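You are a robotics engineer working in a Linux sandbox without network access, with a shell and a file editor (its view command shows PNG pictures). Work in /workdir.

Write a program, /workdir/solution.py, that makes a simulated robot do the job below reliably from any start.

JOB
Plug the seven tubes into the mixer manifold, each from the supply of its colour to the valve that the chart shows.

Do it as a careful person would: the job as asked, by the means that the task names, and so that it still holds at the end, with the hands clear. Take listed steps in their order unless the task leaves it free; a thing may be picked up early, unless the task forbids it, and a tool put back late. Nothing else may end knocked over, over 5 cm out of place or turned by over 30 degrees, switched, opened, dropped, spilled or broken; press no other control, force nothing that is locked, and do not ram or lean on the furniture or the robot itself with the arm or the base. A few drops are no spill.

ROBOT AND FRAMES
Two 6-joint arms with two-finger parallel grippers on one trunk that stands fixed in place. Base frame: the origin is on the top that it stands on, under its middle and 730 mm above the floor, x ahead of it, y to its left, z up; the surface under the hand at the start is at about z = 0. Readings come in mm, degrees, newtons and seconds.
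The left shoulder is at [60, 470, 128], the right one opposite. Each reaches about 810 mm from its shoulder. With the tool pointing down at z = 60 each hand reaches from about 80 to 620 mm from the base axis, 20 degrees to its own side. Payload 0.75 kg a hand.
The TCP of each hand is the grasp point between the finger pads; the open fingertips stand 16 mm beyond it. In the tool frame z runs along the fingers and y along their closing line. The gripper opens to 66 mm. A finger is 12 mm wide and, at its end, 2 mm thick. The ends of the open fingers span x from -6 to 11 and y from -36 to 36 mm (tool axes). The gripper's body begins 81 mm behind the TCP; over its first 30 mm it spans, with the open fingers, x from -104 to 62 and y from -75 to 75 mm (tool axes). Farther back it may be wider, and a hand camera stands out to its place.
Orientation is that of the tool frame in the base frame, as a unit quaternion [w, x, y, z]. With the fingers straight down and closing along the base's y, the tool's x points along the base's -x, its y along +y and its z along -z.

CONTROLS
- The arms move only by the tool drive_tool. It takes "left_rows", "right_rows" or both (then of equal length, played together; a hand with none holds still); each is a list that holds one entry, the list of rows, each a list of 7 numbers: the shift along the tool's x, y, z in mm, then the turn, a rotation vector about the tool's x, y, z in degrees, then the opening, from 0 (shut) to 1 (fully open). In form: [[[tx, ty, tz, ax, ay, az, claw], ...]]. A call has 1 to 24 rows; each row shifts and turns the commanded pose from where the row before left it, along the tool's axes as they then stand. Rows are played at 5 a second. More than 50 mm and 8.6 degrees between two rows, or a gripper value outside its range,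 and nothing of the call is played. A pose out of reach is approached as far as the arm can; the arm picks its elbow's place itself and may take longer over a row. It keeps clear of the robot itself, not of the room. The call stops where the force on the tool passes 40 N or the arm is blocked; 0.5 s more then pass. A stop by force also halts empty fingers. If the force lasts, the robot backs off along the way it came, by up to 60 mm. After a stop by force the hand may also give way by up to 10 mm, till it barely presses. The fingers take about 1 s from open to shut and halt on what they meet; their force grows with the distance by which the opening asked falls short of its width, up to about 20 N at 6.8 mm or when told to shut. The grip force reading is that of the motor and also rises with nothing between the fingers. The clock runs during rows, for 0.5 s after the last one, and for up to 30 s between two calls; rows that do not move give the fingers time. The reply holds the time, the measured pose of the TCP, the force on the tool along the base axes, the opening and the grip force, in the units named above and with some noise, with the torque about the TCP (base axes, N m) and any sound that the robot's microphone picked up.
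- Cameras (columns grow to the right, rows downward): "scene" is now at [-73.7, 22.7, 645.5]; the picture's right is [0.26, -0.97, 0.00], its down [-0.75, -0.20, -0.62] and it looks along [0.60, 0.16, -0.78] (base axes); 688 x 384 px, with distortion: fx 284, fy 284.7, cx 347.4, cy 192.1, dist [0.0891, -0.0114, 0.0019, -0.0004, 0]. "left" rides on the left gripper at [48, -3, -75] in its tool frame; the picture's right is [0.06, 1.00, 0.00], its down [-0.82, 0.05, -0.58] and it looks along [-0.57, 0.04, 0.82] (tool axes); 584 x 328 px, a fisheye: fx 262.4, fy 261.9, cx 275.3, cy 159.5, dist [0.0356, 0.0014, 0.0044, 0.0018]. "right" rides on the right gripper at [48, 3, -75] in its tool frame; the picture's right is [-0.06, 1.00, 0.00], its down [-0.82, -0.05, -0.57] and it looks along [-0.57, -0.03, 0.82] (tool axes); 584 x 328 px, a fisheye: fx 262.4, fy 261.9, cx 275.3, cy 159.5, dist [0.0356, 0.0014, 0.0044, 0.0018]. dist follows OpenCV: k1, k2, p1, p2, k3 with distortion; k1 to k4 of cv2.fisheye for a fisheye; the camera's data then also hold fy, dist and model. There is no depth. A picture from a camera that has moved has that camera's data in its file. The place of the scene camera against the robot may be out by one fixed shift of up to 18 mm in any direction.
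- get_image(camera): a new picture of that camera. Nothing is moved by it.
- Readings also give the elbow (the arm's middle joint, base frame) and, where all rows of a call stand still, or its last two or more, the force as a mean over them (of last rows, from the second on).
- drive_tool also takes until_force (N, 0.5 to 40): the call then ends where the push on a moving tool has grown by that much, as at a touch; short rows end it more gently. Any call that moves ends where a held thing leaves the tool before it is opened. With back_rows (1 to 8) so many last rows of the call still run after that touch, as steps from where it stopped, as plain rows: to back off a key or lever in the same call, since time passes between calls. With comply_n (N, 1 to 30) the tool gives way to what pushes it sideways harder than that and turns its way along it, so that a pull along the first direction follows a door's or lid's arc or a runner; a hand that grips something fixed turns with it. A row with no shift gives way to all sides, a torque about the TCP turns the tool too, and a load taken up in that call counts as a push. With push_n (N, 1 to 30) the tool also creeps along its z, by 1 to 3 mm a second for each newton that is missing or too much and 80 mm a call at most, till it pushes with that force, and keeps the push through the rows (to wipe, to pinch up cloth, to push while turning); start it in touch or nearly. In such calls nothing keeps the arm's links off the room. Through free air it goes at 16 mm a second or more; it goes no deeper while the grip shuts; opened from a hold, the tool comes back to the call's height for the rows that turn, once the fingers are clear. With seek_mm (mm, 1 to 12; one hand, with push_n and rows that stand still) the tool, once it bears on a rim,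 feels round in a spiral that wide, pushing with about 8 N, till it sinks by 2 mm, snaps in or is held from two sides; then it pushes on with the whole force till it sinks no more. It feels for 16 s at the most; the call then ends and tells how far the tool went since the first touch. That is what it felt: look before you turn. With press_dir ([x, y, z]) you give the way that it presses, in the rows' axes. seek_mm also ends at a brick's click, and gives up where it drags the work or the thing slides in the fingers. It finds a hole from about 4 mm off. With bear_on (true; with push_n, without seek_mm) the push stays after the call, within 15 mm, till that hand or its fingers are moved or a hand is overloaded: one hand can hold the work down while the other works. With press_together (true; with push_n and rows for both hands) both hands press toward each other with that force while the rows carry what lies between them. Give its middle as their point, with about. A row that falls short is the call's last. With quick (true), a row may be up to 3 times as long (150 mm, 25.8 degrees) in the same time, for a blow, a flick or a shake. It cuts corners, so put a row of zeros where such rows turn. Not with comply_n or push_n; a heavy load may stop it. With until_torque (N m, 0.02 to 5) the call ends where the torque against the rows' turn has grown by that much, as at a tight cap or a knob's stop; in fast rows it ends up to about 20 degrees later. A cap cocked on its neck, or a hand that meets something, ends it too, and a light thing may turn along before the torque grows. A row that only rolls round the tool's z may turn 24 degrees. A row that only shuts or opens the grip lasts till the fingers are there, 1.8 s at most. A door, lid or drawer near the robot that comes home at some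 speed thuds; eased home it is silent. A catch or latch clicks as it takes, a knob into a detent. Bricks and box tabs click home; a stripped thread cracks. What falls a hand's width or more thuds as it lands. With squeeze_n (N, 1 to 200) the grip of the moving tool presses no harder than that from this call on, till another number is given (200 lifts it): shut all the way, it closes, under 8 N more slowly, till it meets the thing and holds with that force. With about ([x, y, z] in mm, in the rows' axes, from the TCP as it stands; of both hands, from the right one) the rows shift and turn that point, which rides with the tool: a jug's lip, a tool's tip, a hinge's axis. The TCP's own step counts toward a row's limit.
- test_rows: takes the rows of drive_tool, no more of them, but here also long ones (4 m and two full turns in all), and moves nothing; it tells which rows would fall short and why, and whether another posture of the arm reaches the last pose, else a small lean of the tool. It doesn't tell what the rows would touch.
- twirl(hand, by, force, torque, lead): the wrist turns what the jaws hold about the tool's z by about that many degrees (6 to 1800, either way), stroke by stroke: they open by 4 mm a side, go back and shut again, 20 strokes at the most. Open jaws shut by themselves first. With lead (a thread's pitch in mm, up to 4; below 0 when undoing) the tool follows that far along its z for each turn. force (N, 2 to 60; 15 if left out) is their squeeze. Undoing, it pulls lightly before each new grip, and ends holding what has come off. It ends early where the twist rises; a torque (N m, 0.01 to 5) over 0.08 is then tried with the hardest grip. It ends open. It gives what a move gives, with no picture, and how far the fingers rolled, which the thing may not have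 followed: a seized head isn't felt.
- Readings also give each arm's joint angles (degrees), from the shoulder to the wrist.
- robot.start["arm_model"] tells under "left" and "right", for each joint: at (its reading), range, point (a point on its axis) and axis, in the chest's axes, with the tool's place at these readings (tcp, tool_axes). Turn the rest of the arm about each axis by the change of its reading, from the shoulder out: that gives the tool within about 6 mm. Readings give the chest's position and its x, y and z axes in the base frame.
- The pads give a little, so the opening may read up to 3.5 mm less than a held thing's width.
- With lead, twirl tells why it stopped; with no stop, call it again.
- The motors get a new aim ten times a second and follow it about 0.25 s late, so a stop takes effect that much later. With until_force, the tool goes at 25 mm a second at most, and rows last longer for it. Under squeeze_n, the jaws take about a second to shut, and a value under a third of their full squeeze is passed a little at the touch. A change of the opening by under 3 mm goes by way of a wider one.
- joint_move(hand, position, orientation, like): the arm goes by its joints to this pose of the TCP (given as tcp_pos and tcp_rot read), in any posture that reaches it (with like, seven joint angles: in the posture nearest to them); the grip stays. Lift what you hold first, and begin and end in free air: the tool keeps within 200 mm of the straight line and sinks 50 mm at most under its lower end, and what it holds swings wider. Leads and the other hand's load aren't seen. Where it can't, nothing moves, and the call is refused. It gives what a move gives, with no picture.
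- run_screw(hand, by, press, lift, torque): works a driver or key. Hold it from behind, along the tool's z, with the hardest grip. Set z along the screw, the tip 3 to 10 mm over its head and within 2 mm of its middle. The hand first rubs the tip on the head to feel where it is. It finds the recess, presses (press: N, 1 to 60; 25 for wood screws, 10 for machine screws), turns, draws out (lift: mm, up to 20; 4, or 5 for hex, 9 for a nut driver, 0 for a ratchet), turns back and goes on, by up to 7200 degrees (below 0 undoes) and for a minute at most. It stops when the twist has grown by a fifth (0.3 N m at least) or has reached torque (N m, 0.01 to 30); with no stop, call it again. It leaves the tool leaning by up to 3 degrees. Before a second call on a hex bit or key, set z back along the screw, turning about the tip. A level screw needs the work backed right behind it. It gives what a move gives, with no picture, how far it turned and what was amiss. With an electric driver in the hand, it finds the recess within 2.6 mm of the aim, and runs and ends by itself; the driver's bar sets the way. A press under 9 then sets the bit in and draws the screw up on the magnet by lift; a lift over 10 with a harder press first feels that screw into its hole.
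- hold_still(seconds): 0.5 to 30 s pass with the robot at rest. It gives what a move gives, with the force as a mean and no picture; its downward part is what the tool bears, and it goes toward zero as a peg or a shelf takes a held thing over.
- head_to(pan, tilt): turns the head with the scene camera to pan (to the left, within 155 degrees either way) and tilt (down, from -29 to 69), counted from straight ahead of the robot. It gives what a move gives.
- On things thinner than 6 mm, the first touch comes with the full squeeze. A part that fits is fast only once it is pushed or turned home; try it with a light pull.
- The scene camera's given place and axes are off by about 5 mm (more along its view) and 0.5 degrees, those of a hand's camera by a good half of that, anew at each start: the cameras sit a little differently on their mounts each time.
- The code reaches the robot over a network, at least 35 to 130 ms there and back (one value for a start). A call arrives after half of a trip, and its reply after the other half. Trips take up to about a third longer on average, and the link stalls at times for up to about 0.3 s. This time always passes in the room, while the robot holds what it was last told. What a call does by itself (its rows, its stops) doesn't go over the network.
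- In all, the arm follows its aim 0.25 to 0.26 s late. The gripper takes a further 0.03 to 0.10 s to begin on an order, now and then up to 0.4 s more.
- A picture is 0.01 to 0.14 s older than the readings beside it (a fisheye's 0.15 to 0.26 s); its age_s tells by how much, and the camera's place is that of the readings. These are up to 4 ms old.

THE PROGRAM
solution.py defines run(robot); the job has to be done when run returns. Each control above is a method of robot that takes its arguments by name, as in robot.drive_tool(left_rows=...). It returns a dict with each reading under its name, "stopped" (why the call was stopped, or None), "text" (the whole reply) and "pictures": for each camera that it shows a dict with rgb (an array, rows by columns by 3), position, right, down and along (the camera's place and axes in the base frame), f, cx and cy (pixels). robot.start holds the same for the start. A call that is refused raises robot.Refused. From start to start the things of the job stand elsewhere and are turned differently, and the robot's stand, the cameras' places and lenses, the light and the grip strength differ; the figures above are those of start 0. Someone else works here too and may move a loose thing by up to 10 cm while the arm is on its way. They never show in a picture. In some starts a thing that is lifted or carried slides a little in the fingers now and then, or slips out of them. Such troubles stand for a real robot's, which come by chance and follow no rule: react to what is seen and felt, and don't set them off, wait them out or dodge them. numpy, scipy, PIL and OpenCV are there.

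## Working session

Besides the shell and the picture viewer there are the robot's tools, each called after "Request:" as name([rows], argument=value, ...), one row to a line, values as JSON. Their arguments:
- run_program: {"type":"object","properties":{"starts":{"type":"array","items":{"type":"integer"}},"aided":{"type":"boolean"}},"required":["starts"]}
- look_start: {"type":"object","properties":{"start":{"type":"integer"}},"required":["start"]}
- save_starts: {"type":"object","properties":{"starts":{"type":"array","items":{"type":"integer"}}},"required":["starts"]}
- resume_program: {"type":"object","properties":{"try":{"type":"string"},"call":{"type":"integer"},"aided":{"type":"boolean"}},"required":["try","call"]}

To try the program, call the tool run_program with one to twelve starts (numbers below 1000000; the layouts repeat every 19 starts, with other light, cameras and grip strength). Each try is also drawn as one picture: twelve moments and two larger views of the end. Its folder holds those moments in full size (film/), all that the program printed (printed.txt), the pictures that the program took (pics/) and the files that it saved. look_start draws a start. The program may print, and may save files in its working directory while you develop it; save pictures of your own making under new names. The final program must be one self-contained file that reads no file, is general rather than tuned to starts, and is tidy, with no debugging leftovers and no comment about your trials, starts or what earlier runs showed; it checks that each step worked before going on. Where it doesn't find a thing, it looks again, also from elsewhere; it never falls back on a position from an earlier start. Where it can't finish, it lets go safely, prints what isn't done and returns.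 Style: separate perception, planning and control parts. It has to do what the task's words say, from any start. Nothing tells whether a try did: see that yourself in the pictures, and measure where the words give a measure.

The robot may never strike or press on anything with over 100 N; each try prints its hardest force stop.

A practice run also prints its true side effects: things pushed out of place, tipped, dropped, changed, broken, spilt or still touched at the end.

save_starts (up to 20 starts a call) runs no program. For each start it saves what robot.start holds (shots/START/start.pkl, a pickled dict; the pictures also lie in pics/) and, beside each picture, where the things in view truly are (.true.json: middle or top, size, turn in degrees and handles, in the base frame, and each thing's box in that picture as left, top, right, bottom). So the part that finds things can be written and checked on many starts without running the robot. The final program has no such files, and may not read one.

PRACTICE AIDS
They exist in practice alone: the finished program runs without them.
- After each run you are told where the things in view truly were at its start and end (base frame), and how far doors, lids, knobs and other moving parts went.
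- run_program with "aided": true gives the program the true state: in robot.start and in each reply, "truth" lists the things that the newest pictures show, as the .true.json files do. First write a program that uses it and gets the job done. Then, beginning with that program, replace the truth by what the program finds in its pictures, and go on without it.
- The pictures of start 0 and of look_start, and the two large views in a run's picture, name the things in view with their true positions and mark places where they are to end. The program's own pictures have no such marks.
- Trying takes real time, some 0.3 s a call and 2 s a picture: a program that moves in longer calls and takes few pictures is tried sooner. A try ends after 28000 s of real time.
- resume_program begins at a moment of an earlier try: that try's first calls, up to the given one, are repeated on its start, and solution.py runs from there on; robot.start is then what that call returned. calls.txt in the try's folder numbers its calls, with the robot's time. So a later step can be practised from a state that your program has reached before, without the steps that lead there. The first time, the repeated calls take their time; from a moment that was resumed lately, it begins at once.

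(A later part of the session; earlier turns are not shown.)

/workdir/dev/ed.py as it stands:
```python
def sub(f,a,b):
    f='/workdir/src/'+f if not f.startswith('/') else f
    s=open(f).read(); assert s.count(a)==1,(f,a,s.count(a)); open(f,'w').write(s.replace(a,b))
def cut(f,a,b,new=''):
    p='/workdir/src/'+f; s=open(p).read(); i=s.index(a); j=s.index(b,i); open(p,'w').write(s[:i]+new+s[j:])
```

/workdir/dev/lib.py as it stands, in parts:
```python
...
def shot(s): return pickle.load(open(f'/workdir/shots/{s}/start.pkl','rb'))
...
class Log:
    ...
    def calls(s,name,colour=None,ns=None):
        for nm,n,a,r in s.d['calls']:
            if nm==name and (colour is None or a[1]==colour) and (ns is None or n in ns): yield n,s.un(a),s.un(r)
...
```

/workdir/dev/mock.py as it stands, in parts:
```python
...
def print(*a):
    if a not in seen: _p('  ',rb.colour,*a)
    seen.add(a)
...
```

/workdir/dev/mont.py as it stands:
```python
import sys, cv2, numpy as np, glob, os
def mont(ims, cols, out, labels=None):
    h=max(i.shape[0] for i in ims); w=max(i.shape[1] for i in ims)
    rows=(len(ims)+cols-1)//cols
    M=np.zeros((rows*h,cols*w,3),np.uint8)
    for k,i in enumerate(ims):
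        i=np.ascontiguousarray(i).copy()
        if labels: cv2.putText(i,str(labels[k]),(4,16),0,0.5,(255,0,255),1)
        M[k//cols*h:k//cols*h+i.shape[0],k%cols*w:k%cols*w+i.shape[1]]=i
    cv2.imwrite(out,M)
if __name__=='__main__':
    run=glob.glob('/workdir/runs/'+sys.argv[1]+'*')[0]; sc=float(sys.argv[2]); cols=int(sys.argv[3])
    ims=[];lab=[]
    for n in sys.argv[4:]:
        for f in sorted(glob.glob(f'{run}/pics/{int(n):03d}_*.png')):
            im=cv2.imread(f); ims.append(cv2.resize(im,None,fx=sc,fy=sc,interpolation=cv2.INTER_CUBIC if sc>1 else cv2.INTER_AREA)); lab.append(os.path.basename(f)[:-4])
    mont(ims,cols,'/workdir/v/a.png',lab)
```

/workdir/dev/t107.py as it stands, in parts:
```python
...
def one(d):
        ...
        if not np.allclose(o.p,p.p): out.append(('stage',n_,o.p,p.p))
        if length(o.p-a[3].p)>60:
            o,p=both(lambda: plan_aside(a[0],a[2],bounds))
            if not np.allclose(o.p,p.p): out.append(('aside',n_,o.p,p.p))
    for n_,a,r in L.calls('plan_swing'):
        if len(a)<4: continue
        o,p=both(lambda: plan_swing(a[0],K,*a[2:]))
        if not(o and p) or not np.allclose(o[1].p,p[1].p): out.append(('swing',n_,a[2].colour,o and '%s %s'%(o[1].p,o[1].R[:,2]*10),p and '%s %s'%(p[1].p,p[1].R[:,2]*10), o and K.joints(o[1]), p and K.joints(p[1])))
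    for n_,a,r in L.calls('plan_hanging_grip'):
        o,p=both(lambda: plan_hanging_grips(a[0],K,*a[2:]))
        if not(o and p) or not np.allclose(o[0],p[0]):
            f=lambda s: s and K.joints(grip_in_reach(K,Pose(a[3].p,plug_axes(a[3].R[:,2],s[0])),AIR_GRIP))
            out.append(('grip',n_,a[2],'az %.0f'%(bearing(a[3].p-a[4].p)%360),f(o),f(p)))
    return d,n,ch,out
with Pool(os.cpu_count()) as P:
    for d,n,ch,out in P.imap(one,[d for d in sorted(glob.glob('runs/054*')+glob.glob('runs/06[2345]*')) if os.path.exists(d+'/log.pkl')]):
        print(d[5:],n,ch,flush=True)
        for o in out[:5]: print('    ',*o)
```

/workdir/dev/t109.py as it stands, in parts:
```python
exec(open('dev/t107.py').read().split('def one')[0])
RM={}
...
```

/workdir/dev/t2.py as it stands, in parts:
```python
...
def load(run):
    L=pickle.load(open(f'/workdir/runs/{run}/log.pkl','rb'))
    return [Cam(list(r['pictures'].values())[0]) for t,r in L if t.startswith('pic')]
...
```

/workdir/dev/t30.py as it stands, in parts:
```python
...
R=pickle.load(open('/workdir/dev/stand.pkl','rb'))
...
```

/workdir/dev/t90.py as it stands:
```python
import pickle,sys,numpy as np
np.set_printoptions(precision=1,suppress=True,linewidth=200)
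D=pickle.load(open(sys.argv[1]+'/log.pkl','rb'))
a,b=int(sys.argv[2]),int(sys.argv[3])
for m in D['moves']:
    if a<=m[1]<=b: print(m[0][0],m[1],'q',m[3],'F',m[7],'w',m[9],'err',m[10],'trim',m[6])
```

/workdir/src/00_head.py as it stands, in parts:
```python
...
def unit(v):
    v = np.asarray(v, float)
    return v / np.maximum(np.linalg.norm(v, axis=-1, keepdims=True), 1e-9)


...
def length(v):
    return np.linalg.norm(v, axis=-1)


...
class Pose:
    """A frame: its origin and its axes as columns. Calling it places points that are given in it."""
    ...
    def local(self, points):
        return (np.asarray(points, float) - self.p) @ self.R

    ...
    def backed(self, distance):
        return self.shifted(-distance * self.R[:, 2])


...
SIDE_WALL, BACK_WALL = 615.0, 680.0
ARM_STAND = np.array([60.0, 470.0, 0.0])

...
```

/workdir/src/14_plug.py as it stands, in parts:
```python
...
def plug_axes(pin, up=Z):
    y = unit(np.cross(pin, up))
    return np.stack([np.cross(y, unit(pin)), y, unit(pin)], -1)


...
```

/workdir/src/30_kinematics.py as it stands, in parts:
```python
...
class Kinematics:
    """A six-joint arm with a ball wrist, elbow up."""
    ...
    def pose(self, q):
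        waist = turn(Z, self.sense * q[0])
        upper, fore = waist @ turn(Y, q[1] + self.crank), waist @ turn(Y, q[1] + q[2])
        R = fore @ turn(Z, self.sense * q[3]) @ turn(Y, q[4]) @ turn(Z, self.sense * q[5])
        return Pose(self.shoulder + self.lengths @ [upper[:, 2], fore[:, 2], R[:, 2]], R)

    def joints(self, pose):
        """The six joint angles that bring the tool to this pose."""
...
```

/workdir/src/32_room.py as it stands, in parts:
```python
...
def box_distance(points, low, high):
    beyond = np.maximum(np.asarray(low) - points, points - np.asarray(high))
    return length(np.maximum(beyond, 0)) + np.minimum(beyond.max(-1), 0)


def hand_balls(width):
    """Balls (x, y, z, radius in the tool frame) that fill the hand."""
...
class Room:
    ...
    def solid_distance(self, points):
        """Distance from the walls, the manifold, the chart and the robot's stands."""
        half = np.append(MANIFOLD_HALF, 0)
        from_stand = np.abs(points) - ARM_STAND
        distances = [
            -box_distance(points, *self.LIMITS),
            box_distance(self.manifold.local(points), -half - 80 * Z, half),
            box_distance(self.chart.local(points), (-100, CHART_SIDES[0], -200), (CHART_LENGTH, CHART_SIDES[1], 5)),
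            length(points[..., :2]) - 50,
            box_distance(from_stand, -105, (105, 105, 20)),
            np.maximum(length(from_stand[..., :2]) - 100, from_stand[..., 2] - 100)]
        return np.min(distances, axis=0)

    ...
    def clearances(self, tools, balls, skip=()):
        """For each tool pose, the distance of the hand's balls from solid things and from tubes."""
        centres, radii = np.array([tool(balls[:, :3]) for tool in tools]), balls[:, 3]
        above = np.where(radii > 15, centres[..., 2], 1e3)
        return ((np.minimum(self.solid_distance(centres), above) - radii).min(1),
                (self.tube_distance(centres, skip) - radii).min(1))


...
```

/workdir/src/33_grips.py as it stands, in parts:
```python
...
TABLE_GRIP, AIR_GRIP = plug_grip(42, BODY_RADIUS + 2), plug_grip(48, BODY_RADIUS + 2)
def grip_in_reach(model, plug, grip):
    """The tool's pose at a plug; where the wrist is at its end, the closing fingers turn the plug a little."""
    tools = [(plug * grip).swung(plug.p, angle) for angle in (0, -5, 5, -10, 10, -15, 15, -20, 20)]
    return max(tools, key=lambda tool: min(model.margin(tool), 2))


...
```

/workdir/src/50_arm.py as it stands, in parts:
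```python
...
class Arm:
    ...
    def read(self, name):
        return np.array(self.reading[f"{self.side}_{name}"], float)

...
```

```bash
cd /workdir; for d in runs/066*; do echo == $d; grep -E "SETBACK|All seven|Not done|heard: [^s]|side (1[0-4]0|[89]0)$" $d/printed.txt | cut -c1-200; echo snaps $(grep -c "heard: snap" $d/printed.txt) az $(grep -h "find_hanging_plug az" $d/printed.txt | awk '{printf "%s ",$5}'); done; cat dev/fin.py; python3 - <<'E'
import pickle,glob,numpy as np
np.set_printoptions(precision=0,suppress=True)
for d in sorted(glob.glob('runs/066*')):
    D=pickle.load(open(d+'/log.pkl','rb'))
    print(d,[(m[0][0],m[1],m[7].round().tolist(),m[9]) for m in D['moves'] if np.linalg.norm(m[7])>(22 if 11<m[9]<17 else 13)][:10])
E
```

```text
== runs/066_start17
All seven tubes are plugged in as the chart shows.
snaps 14 az 149 99 145 152 145 150 174
== runs/066_start24
All seven tubes are plugged in as the chart shows.
snaps 14 az 150 144 152 137 147 157 148
== runs/066_start28
All seven tubes are plugged in as the chart shows.
snaps 14 az 145 142 156 142 140 144 128
== runs/066_start57000
All seven tubes are plugged in as the chart shows.
snaps 14 az 186 139 134 106 139 165 130
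== runs/066_start7608
[794 1249] SETBACK ['approach', 'move', 'follow', 'play'] the left arm fell short: out of reach [ 55.   -4.3   0.  147.7 -49.5  73.1 -94.4]
[820 1299] SETBACK ['approach', 'move', 'follow', 'play'] the left arm fell short: out of reach [ 54.8  -3.    0.  147.4 -48.8  73.3 -95.5]
[835 1322] SETBACK ['attempt', 'plug_next_end', 'plug_valve', 'find_free_plug'] the brown tube was not seen at its supply [  32.3   -4.7    0.    91.5   -0.1   91.6 -152.9]
[860 1367] plan_way brown side 90
[911 1426] SETBACK ['attempt', 'plug_next_end', 'plug_valve', 'insert'] the brown plug did not click in [ 16.1  -3.7   0.  138.4  70.5  54.4  57.4]
[927 1456] SETBACK ['attempt', 'plug_next_end', 'plug_valve', 'find_free_plug'] the brown tube was not seen at its supply [ 63.6  -8.3   0.  111.7 -23.1  93.1 -80.7]
[951 1499] plan_way brown side 90
[999 1555] SETBACK ['attempt', 'plug_next_end', 'plug_valve', 'insert'] the brown plug did not click in [ 16.1  -3.5   0.  137.9  69.5  54.4  56.4]
[1015 1586] SETBACK ['attempt', 'plug_next_end', 'plug_valve', 'find_free_plug'] the brown tube was not seen at its supply [  33.9   -8.5    0.    95.5   -7.2   96.9 -152.3]
[1040 1630] plan_way brown side 90
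[1086 1683] SETBACK ['attempt', 'plug_next_end', 'plug_valve', 'insert'] the brown plug did not click in [ 13.8  -1.6   0.  139.6  75.   57.7  48.6]
All seven tubes are plugged in as the chart shows.
snaps 14 az 128 146 135 165 129 129 123 123 123 134 139 157
== runs/066_start7627
All seven tubes are plugged in as the chart shows.
snaps 14 az 136 146 131 157 143 129 137
# final close-up and scene picture of each run, from pics/
import glob,sys,cv2,numpy as np,os
sys.path.append('/workdir/dev')
from mont import mont
ims=[];lab=[]
for d in sorted(glob.glob('/workdir/runs/'+sys.argv[1]),key=lambda d:int(d.split('start')[-1])):
    a=cv2.imread(sorted(glob.glob(d+'/pics/*_left.png'))[-1])[0:170,120:440]
    b=cv2.imread(sorted(glob.glob(d+'/pics/*_scene.png'))[-1])[130:250,250:400]
    ims.append(np.hstack([a,cv2.resize(b,(212,170),interpolation=cv2.INTER_CUBIC)])); lab.append(d.split('start')[-1])
mont(ims,3,'/workdir/v/a.png',lab)
runs/066_start17 [('l', 305, [-1.0, -8.0, 15.0], 27.9), ('l', 465, [-6.0, 6.0, 15.0], 4.6), ('l', 667, [-1.0, -6.0, 13.0], 27.9)]
runs/066_start24 [('l', 66, [1.0, -10.0, 17.0], 27.5), ('l', 352, [-0.0, -10.0, 18.0], 28.0), ('l', 525, [1.0, -12.0, 16.0], 27.8), ('l', 604, [-1.0, 4.0, 15.0], 4.5)]
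runs/066_start28 [('l', 348, [-2.0, -7.0, 16.0], 27.8), ('l', 441, [1.0, -7.0, 11.0], 27.6), ('l', 533, [-1.0, -9.0, 13.0], 27.8), ('l', 609, [-4.0, 2.0, 14.0], 4.5), ('l', 624, [-1.0, -8.0, 13.0], 28.1)]
runs/066_start57000 [('l', 231, [-5.0, 3.0, 15.0], 5.0), ('l', 599, [0.0, -7.0, 12.0], 27.7)]
runs/066_start7608 [('r', 69, [-6.0, -12.0, 6.0], 66.1), ('r', 124, [-6.0, -15.0, 8.0], 66.1), ('l', 480, [1.0, -7.0, 13.0], 27.5), ('l', 757, [-0.0, -8.0, 14.0], 28.1), ('l', 873, [7.0, 1.0, 22.0], 13.6), ('l', 874, [5.0, 2.0, 27.0], 13.6), ('l', 875, [3.0, 5.0, 30.0], 13.6)]
runs/066_start7627 [('r', 72, [-7.0, -12.0, 4.0], 66.0), ('r', 73, [-7.0, -10.0, 5.0], 66.0), ('r', 130, [-6.0, -12.0, 6.0], 66.0), ('l', 290, [1.0, -7.0, 12.0], 28.1), ('l', 404, [1.0, -10.0, 14.0], 27.7), ('l', 488, [2.0, -8.0, 17.0], 27.7), ('l', 580, [2.0, -8.0, 14.0], 27.9), ('l', 747, [-3.0, 5.0, 14.0], 4.5)]
```

```bash
cd /workdir && sed -n '790,796p' runs/066_start7608/calls.txt | cut -c1-400; python3 dev/t90.py runs/066_start7608 788 797; python3 dev/t90.py runs/066_start7608 862 880; cat > dev/t110.py <<'E'
exec(open('dev/lib.py').read())
np.set_printoptions(precision=0,suppress=True)
K=Kinematics(shot(0),'left'); B=hand_balls(28)
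L=Log('066_start7608')
for n,a,r in L.calls('plan_hanging_grips'):
    if n<780: continue
    room,_,colour,plug,supply=a; pin=plug.R[:,2]; print(n,colour,room.manifold.local(plug.p),pin*10,len(r))
    if n>800 and n<1080: continue
    for s in r:
        g=grip_in_reach(K,Pose(plug.p,plug_axes(pin,s)),AIR_GRIP); tools=[g.backed(b) for b in (0,30,70)]
        c=g(B[:,:3]); rad=length(c[:,:2]-ARM_STAND[:2])-B[:,3]; i=rad.argmin()
        print('   ',K.joints(g),np.min(room.clearances(tools,B,[colour]),axis=1),np.array([*map(K.margin,tools)]),'nearest stand',B[i],c[i],'%.0f'%rad[i])
for m in L.d['moves']:
    if m[1] in (873,874,875) and m[0]=='left':
        d=[d for d in L.d['views'] if d['tool'] and d['n']<m[1]][-1]; m0=[k for k in L.d['moves'] if k[0]=='left' and k[1]<=d['n']][-1]
        off=K.joints(Pose(*d['tool']))-m0[3]; T=K.pose(m[3]+off); F,tau=m[7],m[8]*1000
        r=np.cross(F,tau)/(F@F); u=unit(F)
        for z in (40,70): t=(z-(T.p+r)[2])/u[2]; p=T.p+r+t*u; print(m[1],'line at z',z,'manifold',room.manifold.local(p),'tool',T.local(p))
E
python3 dev/t110.py
```

```text
790 1243.3 s drive_tool
791 1244.5 s drive_tool
792 1244.5 s get_image
793 1247.8 s drive_tool
794 1248.6 s joint_move
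795 1249.5 s drive_tool
796 1251.1 s drive_tool
l 790 q [ 62.2  -7.2 144.  -43.6  80.7 -96.1] F [-0.1 -0.3  2.2] w 37.7 err [-1.   0.2 -0.4] trim [0. 0. 0.]
l 791 q [ 56.8  -5.6 147.2 -48.   74.7 -94.6] F [ 0.7 -0.8  1.6] w 37.7 err [-1.  -0.2  0.8] trim [0. 0. 0.]
l 795 q [ 55.   -4.3 147.7 -49.4  73.  -94.3] F [0.3 0.3 0.7] w 27.8 err [-0.2  0.3 -0.3] trim [0. 0. 0.]
l 796 q [ 63.7  -8.1 142.6 -41.4  83.  -96.8] F [ 0.1 -0.1 -3.6] w 27.8 err [-1.6  1.6 -0.1] trim [0. 0. 0.]
l 862 q [ 16.3  -5.3 136.7  67.   55.5  61.6] F [-4.4  0.9  1.9] w 14.2 err [0.8 0.4 2.1] trim [3.  0.8 2.7]
l 863 q [ 16.2  -5.2 136.6  66.8  55.7  61.6] F [-3.9  0.6  2.9] w 14.2 err [0.9 0.5 1.9] trim [3.  0.8 2.7]
l 865 q [ 14.9  -1.2 138.6  73.4  54.   51. ] F [3.5 0.5 8.8] w 14.2 err [6.7 1.8 3.9] trim [2.3 0.4 1.2]
l 867 q [ 14.8  -0.2 140.3  77.   53.2  46.9] F [ 6.9  1.  10.7] w 14.2 err [5.1 1.4 2.3] trim [-3.6 -0.9 -2. ]
l 868 q [ 14.8   0.2 141.3  78.6  52.4  44.9] F [ 6.8  2.4 10.1] w 14.2 err [3.3 2.6 1.1] trim [-8.5 -1.8 -4. ]
l 869 q [ 15.1   0.4 142.1  79.5  51.9  44.1] F [ 6.9  3.9 10.8] w 14.2 err [ 0.2  2.  -0.6] trim [-12.1  -3.6  -4.9]
l 870 q [ 15.5   0.5 142.3  80.1  51.6  43.7] F [ 7.2  3.1 10.8] w 14.2 err [-1.3  0.6 -0.7] trim [-13.1  -5.   -4.5]
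l 871 q [ 15.8   2.  142.5  81.6  51.4  41.6] F [ 6.4  4.5 12.9] w 13.6 err [-1.6 -1.1  0.7] trim [-12.9  -5.4  -3.9]
l 872 q [ 16.    2.1 143.1  82.9  50.7  40.1] F [ 9.4  1.4 16.3] w 13.6 err [-2.3 -1.1  0.5] trim [-12.9  -5.4  -3.9]
l 873 q [ 16.    2.5 143.1  83.3  50.5  39.5] F [ 6.8  1.2 21.7] w 13.6 err [-1.9 -1.   0.8] trim [-12.9  -5.4  -3.9]
l 874 q [ 16.1   2.8 143.1  83.4  50.6  39.4] F [ 5.1  2.3 26.7] w 13.6 err [-2.1 -1.2  1.8] trim [-12.9  -5.4  -3.9]
l 875 q [ 16.1   3.1 143.2  83.9  50.4  38.7] F [ 3.4  4.6 30.3] w 13.6 err [-1.6 -1.2  1.3] trim [-12.9  -5.4  -3.9]
l 876 q [ 17.1  -3.6 141.7  75.2  53.2  51.5] F [ 0.   0.7 -3.2] w 13.6 err [-13.   -4.5  -4.2] trim [-12.9  -5.4  -3.9]
l 877 q [ 15.8  -0.9 140.4  75.   53.8  49.5] F [-2.8  1.1 -0.1] w 13.6 err [-4.6 -1.4 -3. ] trim [-2.5 -1.8 -0.6]
l 879 q [ 16.2  -0.6 139.5  73.6  52.5  52.3] F [-2.4  1.4  1. ] w 13.6 err [ 0.5 -0.1 -0.3] trim [ 1.2 -0.7  1.8]
l 880 q [ 16.2   0.2 139.6  74.   52.4  51.7] F [-0.7  1.4  1.9] w 13.6 err [ 0.3 -0.2 -0.3] trim [ 1.  -0.6  2. ]
788 brown [-59. 248.  12.] [-3.  6. -7.] 9
    [ 49.  -1. 150. -58.  64. -89.] [ 8. 23.] [12. 13. 10.] nearest stand [ -82.    0. -108.   29.] [167. 384.  78.] 108
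    [  2. -15. 142.   7.  49. 119.] [49. 90.] [11. 11. 11.] nearest stand [-13.  60. -93.  23.] [228. 433. 143.] 149
    [ -3.  -8. 136.  12.  59. 102.] [32. 94.] [12. 12. 13.] nearest stand [-13.  60. -93.  23.] [243. 454. 151.] 161
    [ -4.   0. 129.  13.  69.  90.] [20. 96.] [11. 12. 12.] nearest stand [-13.  60. -93.  23.] [264. 472. 156.] 181
    [  9. -21. 148.  -6.  40. 146.] [26. 85.] [8. 7. 6.] nearest stand [ -82.    0. -108.   29.] [212. 502. 147.] 126
    [ -4.   8. 122.  12.  79.  80.] [18. 97.] [11. 11. 11.] nearest stand [-13.  60. -93.  23.] [287. 486. 155.] 205
    [ -3.  16. 115.  10.  88.  71.] [27. 96.] [11. 10. 10.] nearest stand [-0. 15. 15.  2.] [279. 449.  47.] 218
    [ -0.  23. 110.   7.  97.  62.] [41. 94.] [11. 11. 11.] nearest stand [ 6. 15. 15.  2.] [280. 446.  51.] 219
    [  3.  30. 105.   4. 105.  53.] [25. 90.] [13. 13.  8.] nearest stand [ 6. 15. 15.  2.] [282. 450.  52.] 221
814 brown [-59. 248.  12.] [-4.  6. -7.] 9
853 brown [-59. 248.  13.] [-4.  6. -7.] 9
944 brown [-65. 208.   4.] [-1.  3. -9.] 9
1033 brown [-66. 195.   9.] [  1.   3. -10.] 8
1111 brown [-82. 159.  -7.] [-1.  5. -9.] 7
    [ 72.   4. 151. -60.  61. -66.] [ 4. 42.] [11. 13. 13.] nearest stand [ -82.    0. -108.   29.] [125. 330.  45.] 125
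    [ 73.  13. 144. -55.  70. -57.] [-2. 37.] [18. 21. 25.] nearest stand [-13. -60. -93.  23.] [170. 348.  96.] 142
    [ 12. -12. 147.  28.  44.  89.] [15. 40.] [9. 9. 9.] nearest stand [-13.  60. -93.  23.] [204. 396. 119.] 139
    [ 10.  -4. 139.  26.  55.  78.] [12. 34.] [11. 11. 11.] nearest stand [-13.  60. -93.  23.] [227. 410. 124.] 154
    [ 18. -19. 153.  24.  32. 108.] [19. 46.] [6. 5. 5.] nearest stand [ -82.    0. -108.   29.] [218. 464. 107.] 129
    [ 10.   4. 132.  23.  66.  70.] [ 8. 26.] [12. 12. 11.] nearest stand [-13.  60. -93.  23.] [253. 419. 125.] 177
    [ 12.  12. 125.  19.  75.  63.] [ 5. 17.] [14. 14. 13.] nearest stand [ 13.  60. -93.  23.] [271. 400. 135.] 199
873 line at z 40 manifold [-40.  75.   9.] tool [-30.   1. -13.]
873 line at z 70 manifold [-31.  77.  39.] tool [ -7.  -9. -33.]
874 line at z 40 manifold [-37.  70.   9.] tool [-26.  -2. -10.]
874 line at z 70 manifold [-32.  73.  39.] tool [ -4.  -9. -30.]
875 line at z 40 manifold [-39.  73.   9.] tool [-27.   0. -14.]
875 line at z 70 manifold [-36.  77.  39.] tool [ -6.  -5. -35.]
```

View /workdir/runs/066_start7608/film.png

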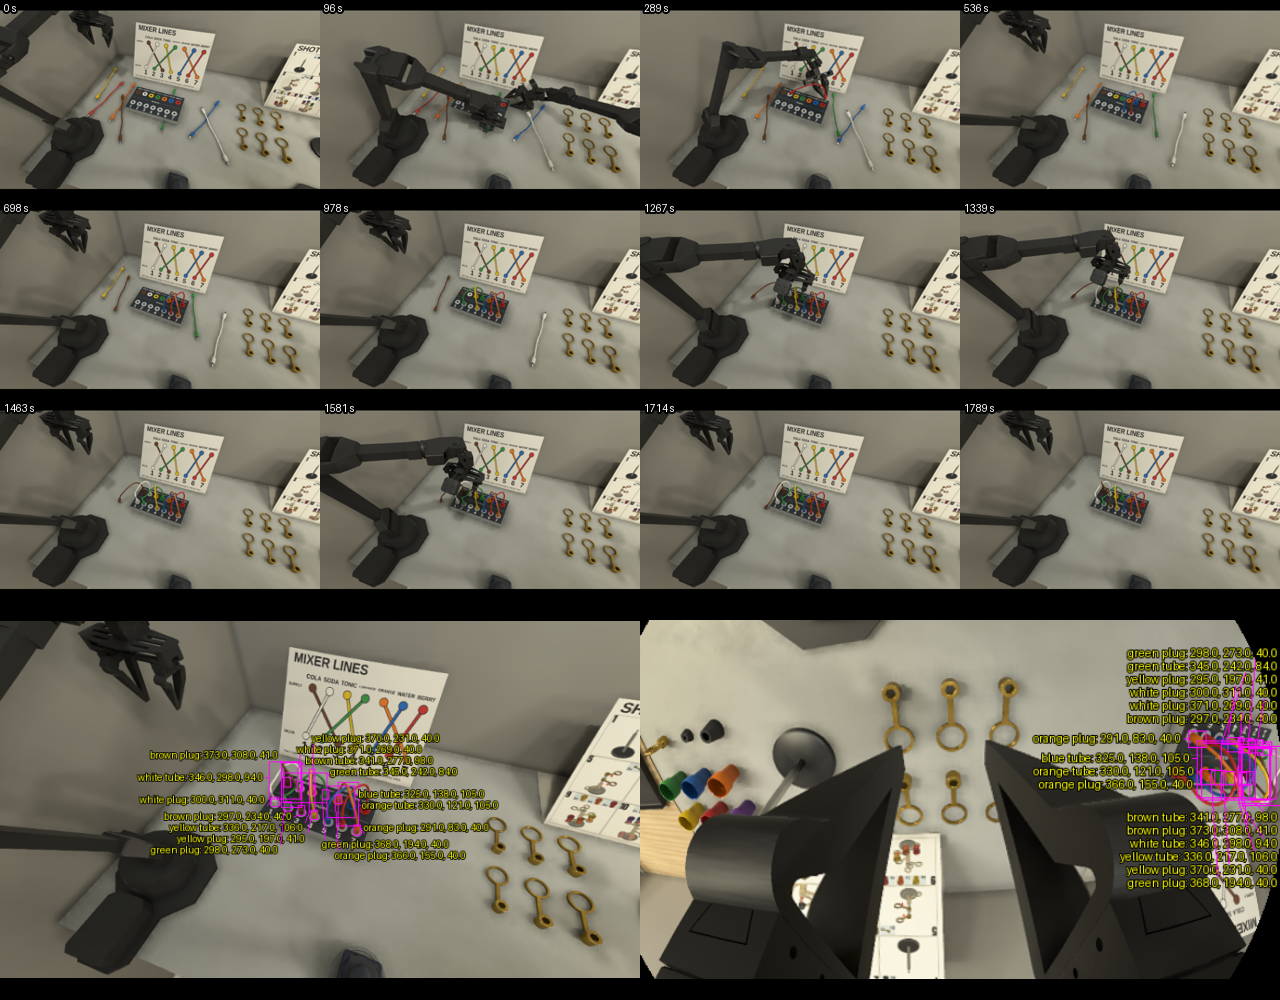

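```bash
cd /workdir && python3 - <<'E'
exec(open('dev/ed.py').read())
sub('32_room.py','''        from_stand = np.abs(points) - ARM_STAND
''','')
sub('32_room.py','''            box_distance(from_stand, -105, (105, 105, 20)),
            np.maximum(length(from_stand[..., :2]) - 100, from_stand[..., 2] - 100)]''','''            np.maximum(length(np.abs(points[..., :2]) - ARM_STAND) - 116, points[..., 2] - 100)]''')
sub('00_head.py','ARM_STAND = np.array([60.0, 470.0, 0.0])','ARM_STAND = np.array([60.0, 470.0])')
s=open('dev/t107.py').read()
s=s.replace('src_065','src_066').replace("for n_,a,r in L.calls('plan_hanging_grip'):","for n_,a,r in [*L.calls('plan_hanging_grip'),*L.calls('plan_hanging_grips')]:").replace("06[2345]*","06[3456]*").replace("        print(d[5:],n,ch,flush=True)","        if out or ch>2: print(d[5:],n,ch,flush=True)")
open('dev/t107.py','w').write(s)
E
time timeout 400 python3 dev/t107.py; python3 dev/t84.py
```

```text
054_start2 199 0
     stage 863 [170. 196.   0.] [140. 196.   0.]
054_start5 239 0
     stage 83 [120. 156.   0.] [140. 176.   0.]
     stage 174 [140. 155.   0.] [140. 175.   0.]
     stage 587 [120. 155.   0.] [130. 175.   0.]
     stage 811 [130. 156.   0.] [140. 176.   0.]
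064_start24 104 0
     stage 43 [120. 137.   0.] [130. 177.   0.]
     grip 726 brown az 167 [ 86.  -0. 145. -38.  64. -72.] [ 85.   9. 138. -35.  73. -63.]
064_start4 125 0
     stage 43 [120. 156.   0.] [140. 176.   0.]
065_start24 119 0
     grip 801 brown az 128 [ 67.  -6. 153. -42.  68. -75.] [ 66.   4. 147. -39.  75. -63.]
065_start25 138 0
     grip 818 white az 170 [] []
065_start28 300 0
     grip 1368 white az 165 [] []
     grip 1407 white az 113 [ 53.   0. 158. -93.  52. -25.] [ -8.  13. 123.  37.  74.  27.]
066_start7608 167 0
     grip 695 white az 129 [  54.   -3.  145.  -45.   64. -102.] [ 58.   7. 140. -45.  73. -87.]
     grip 788 brown az 123 [ 49.  -1. 150. -58.  64. -89.] [  2. -15. 142.   7.  49. 119.]
     grip 814 brown az 123 [ 50.  -0. 149. -57.  65. -90.] [  3. -15. 142.   5.  49. 121.]
     grip 853 brown az 123 [ 49.  -0. 149. -56.  65. -91.] [  2. -14. 141.   6.  50. 122.]
     grip 1033 brown az 139 [ 68.   2. 157. -71.  64. -37.] [-11. -13. 150.  48.  50.  48.]
          0000000111111111122222222223
          3456789012345678901234567890
brown     PPP.........................  PPP3333333..................  PGP.....................GGG.  PPP....2....................  PPP.3..3....................
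white     PP........................GG  PPooooooo...................  PP.......................GGG  PPP.........................  PPP....o....................
yellow    PP0........................G  P1120222....................  P..o.....................GGG  PPo.........................  PP2.........................
green     PPo.o....o..................  Po..o.o.o...................  P.......o...................  Poo....o....................  Poo.......o.................
orange    ............................  11..0.......................  ....2.......................  P0.C........................  P23.........................
blue      ............................  2...o.......................  ....o.......................  Po.o........................  ............................
red       ............................  ....o............C..........  ....o.......................  P..o........................  ............................
real	2m36.339s
user	5m2.961s
sys	0m2.020s
```

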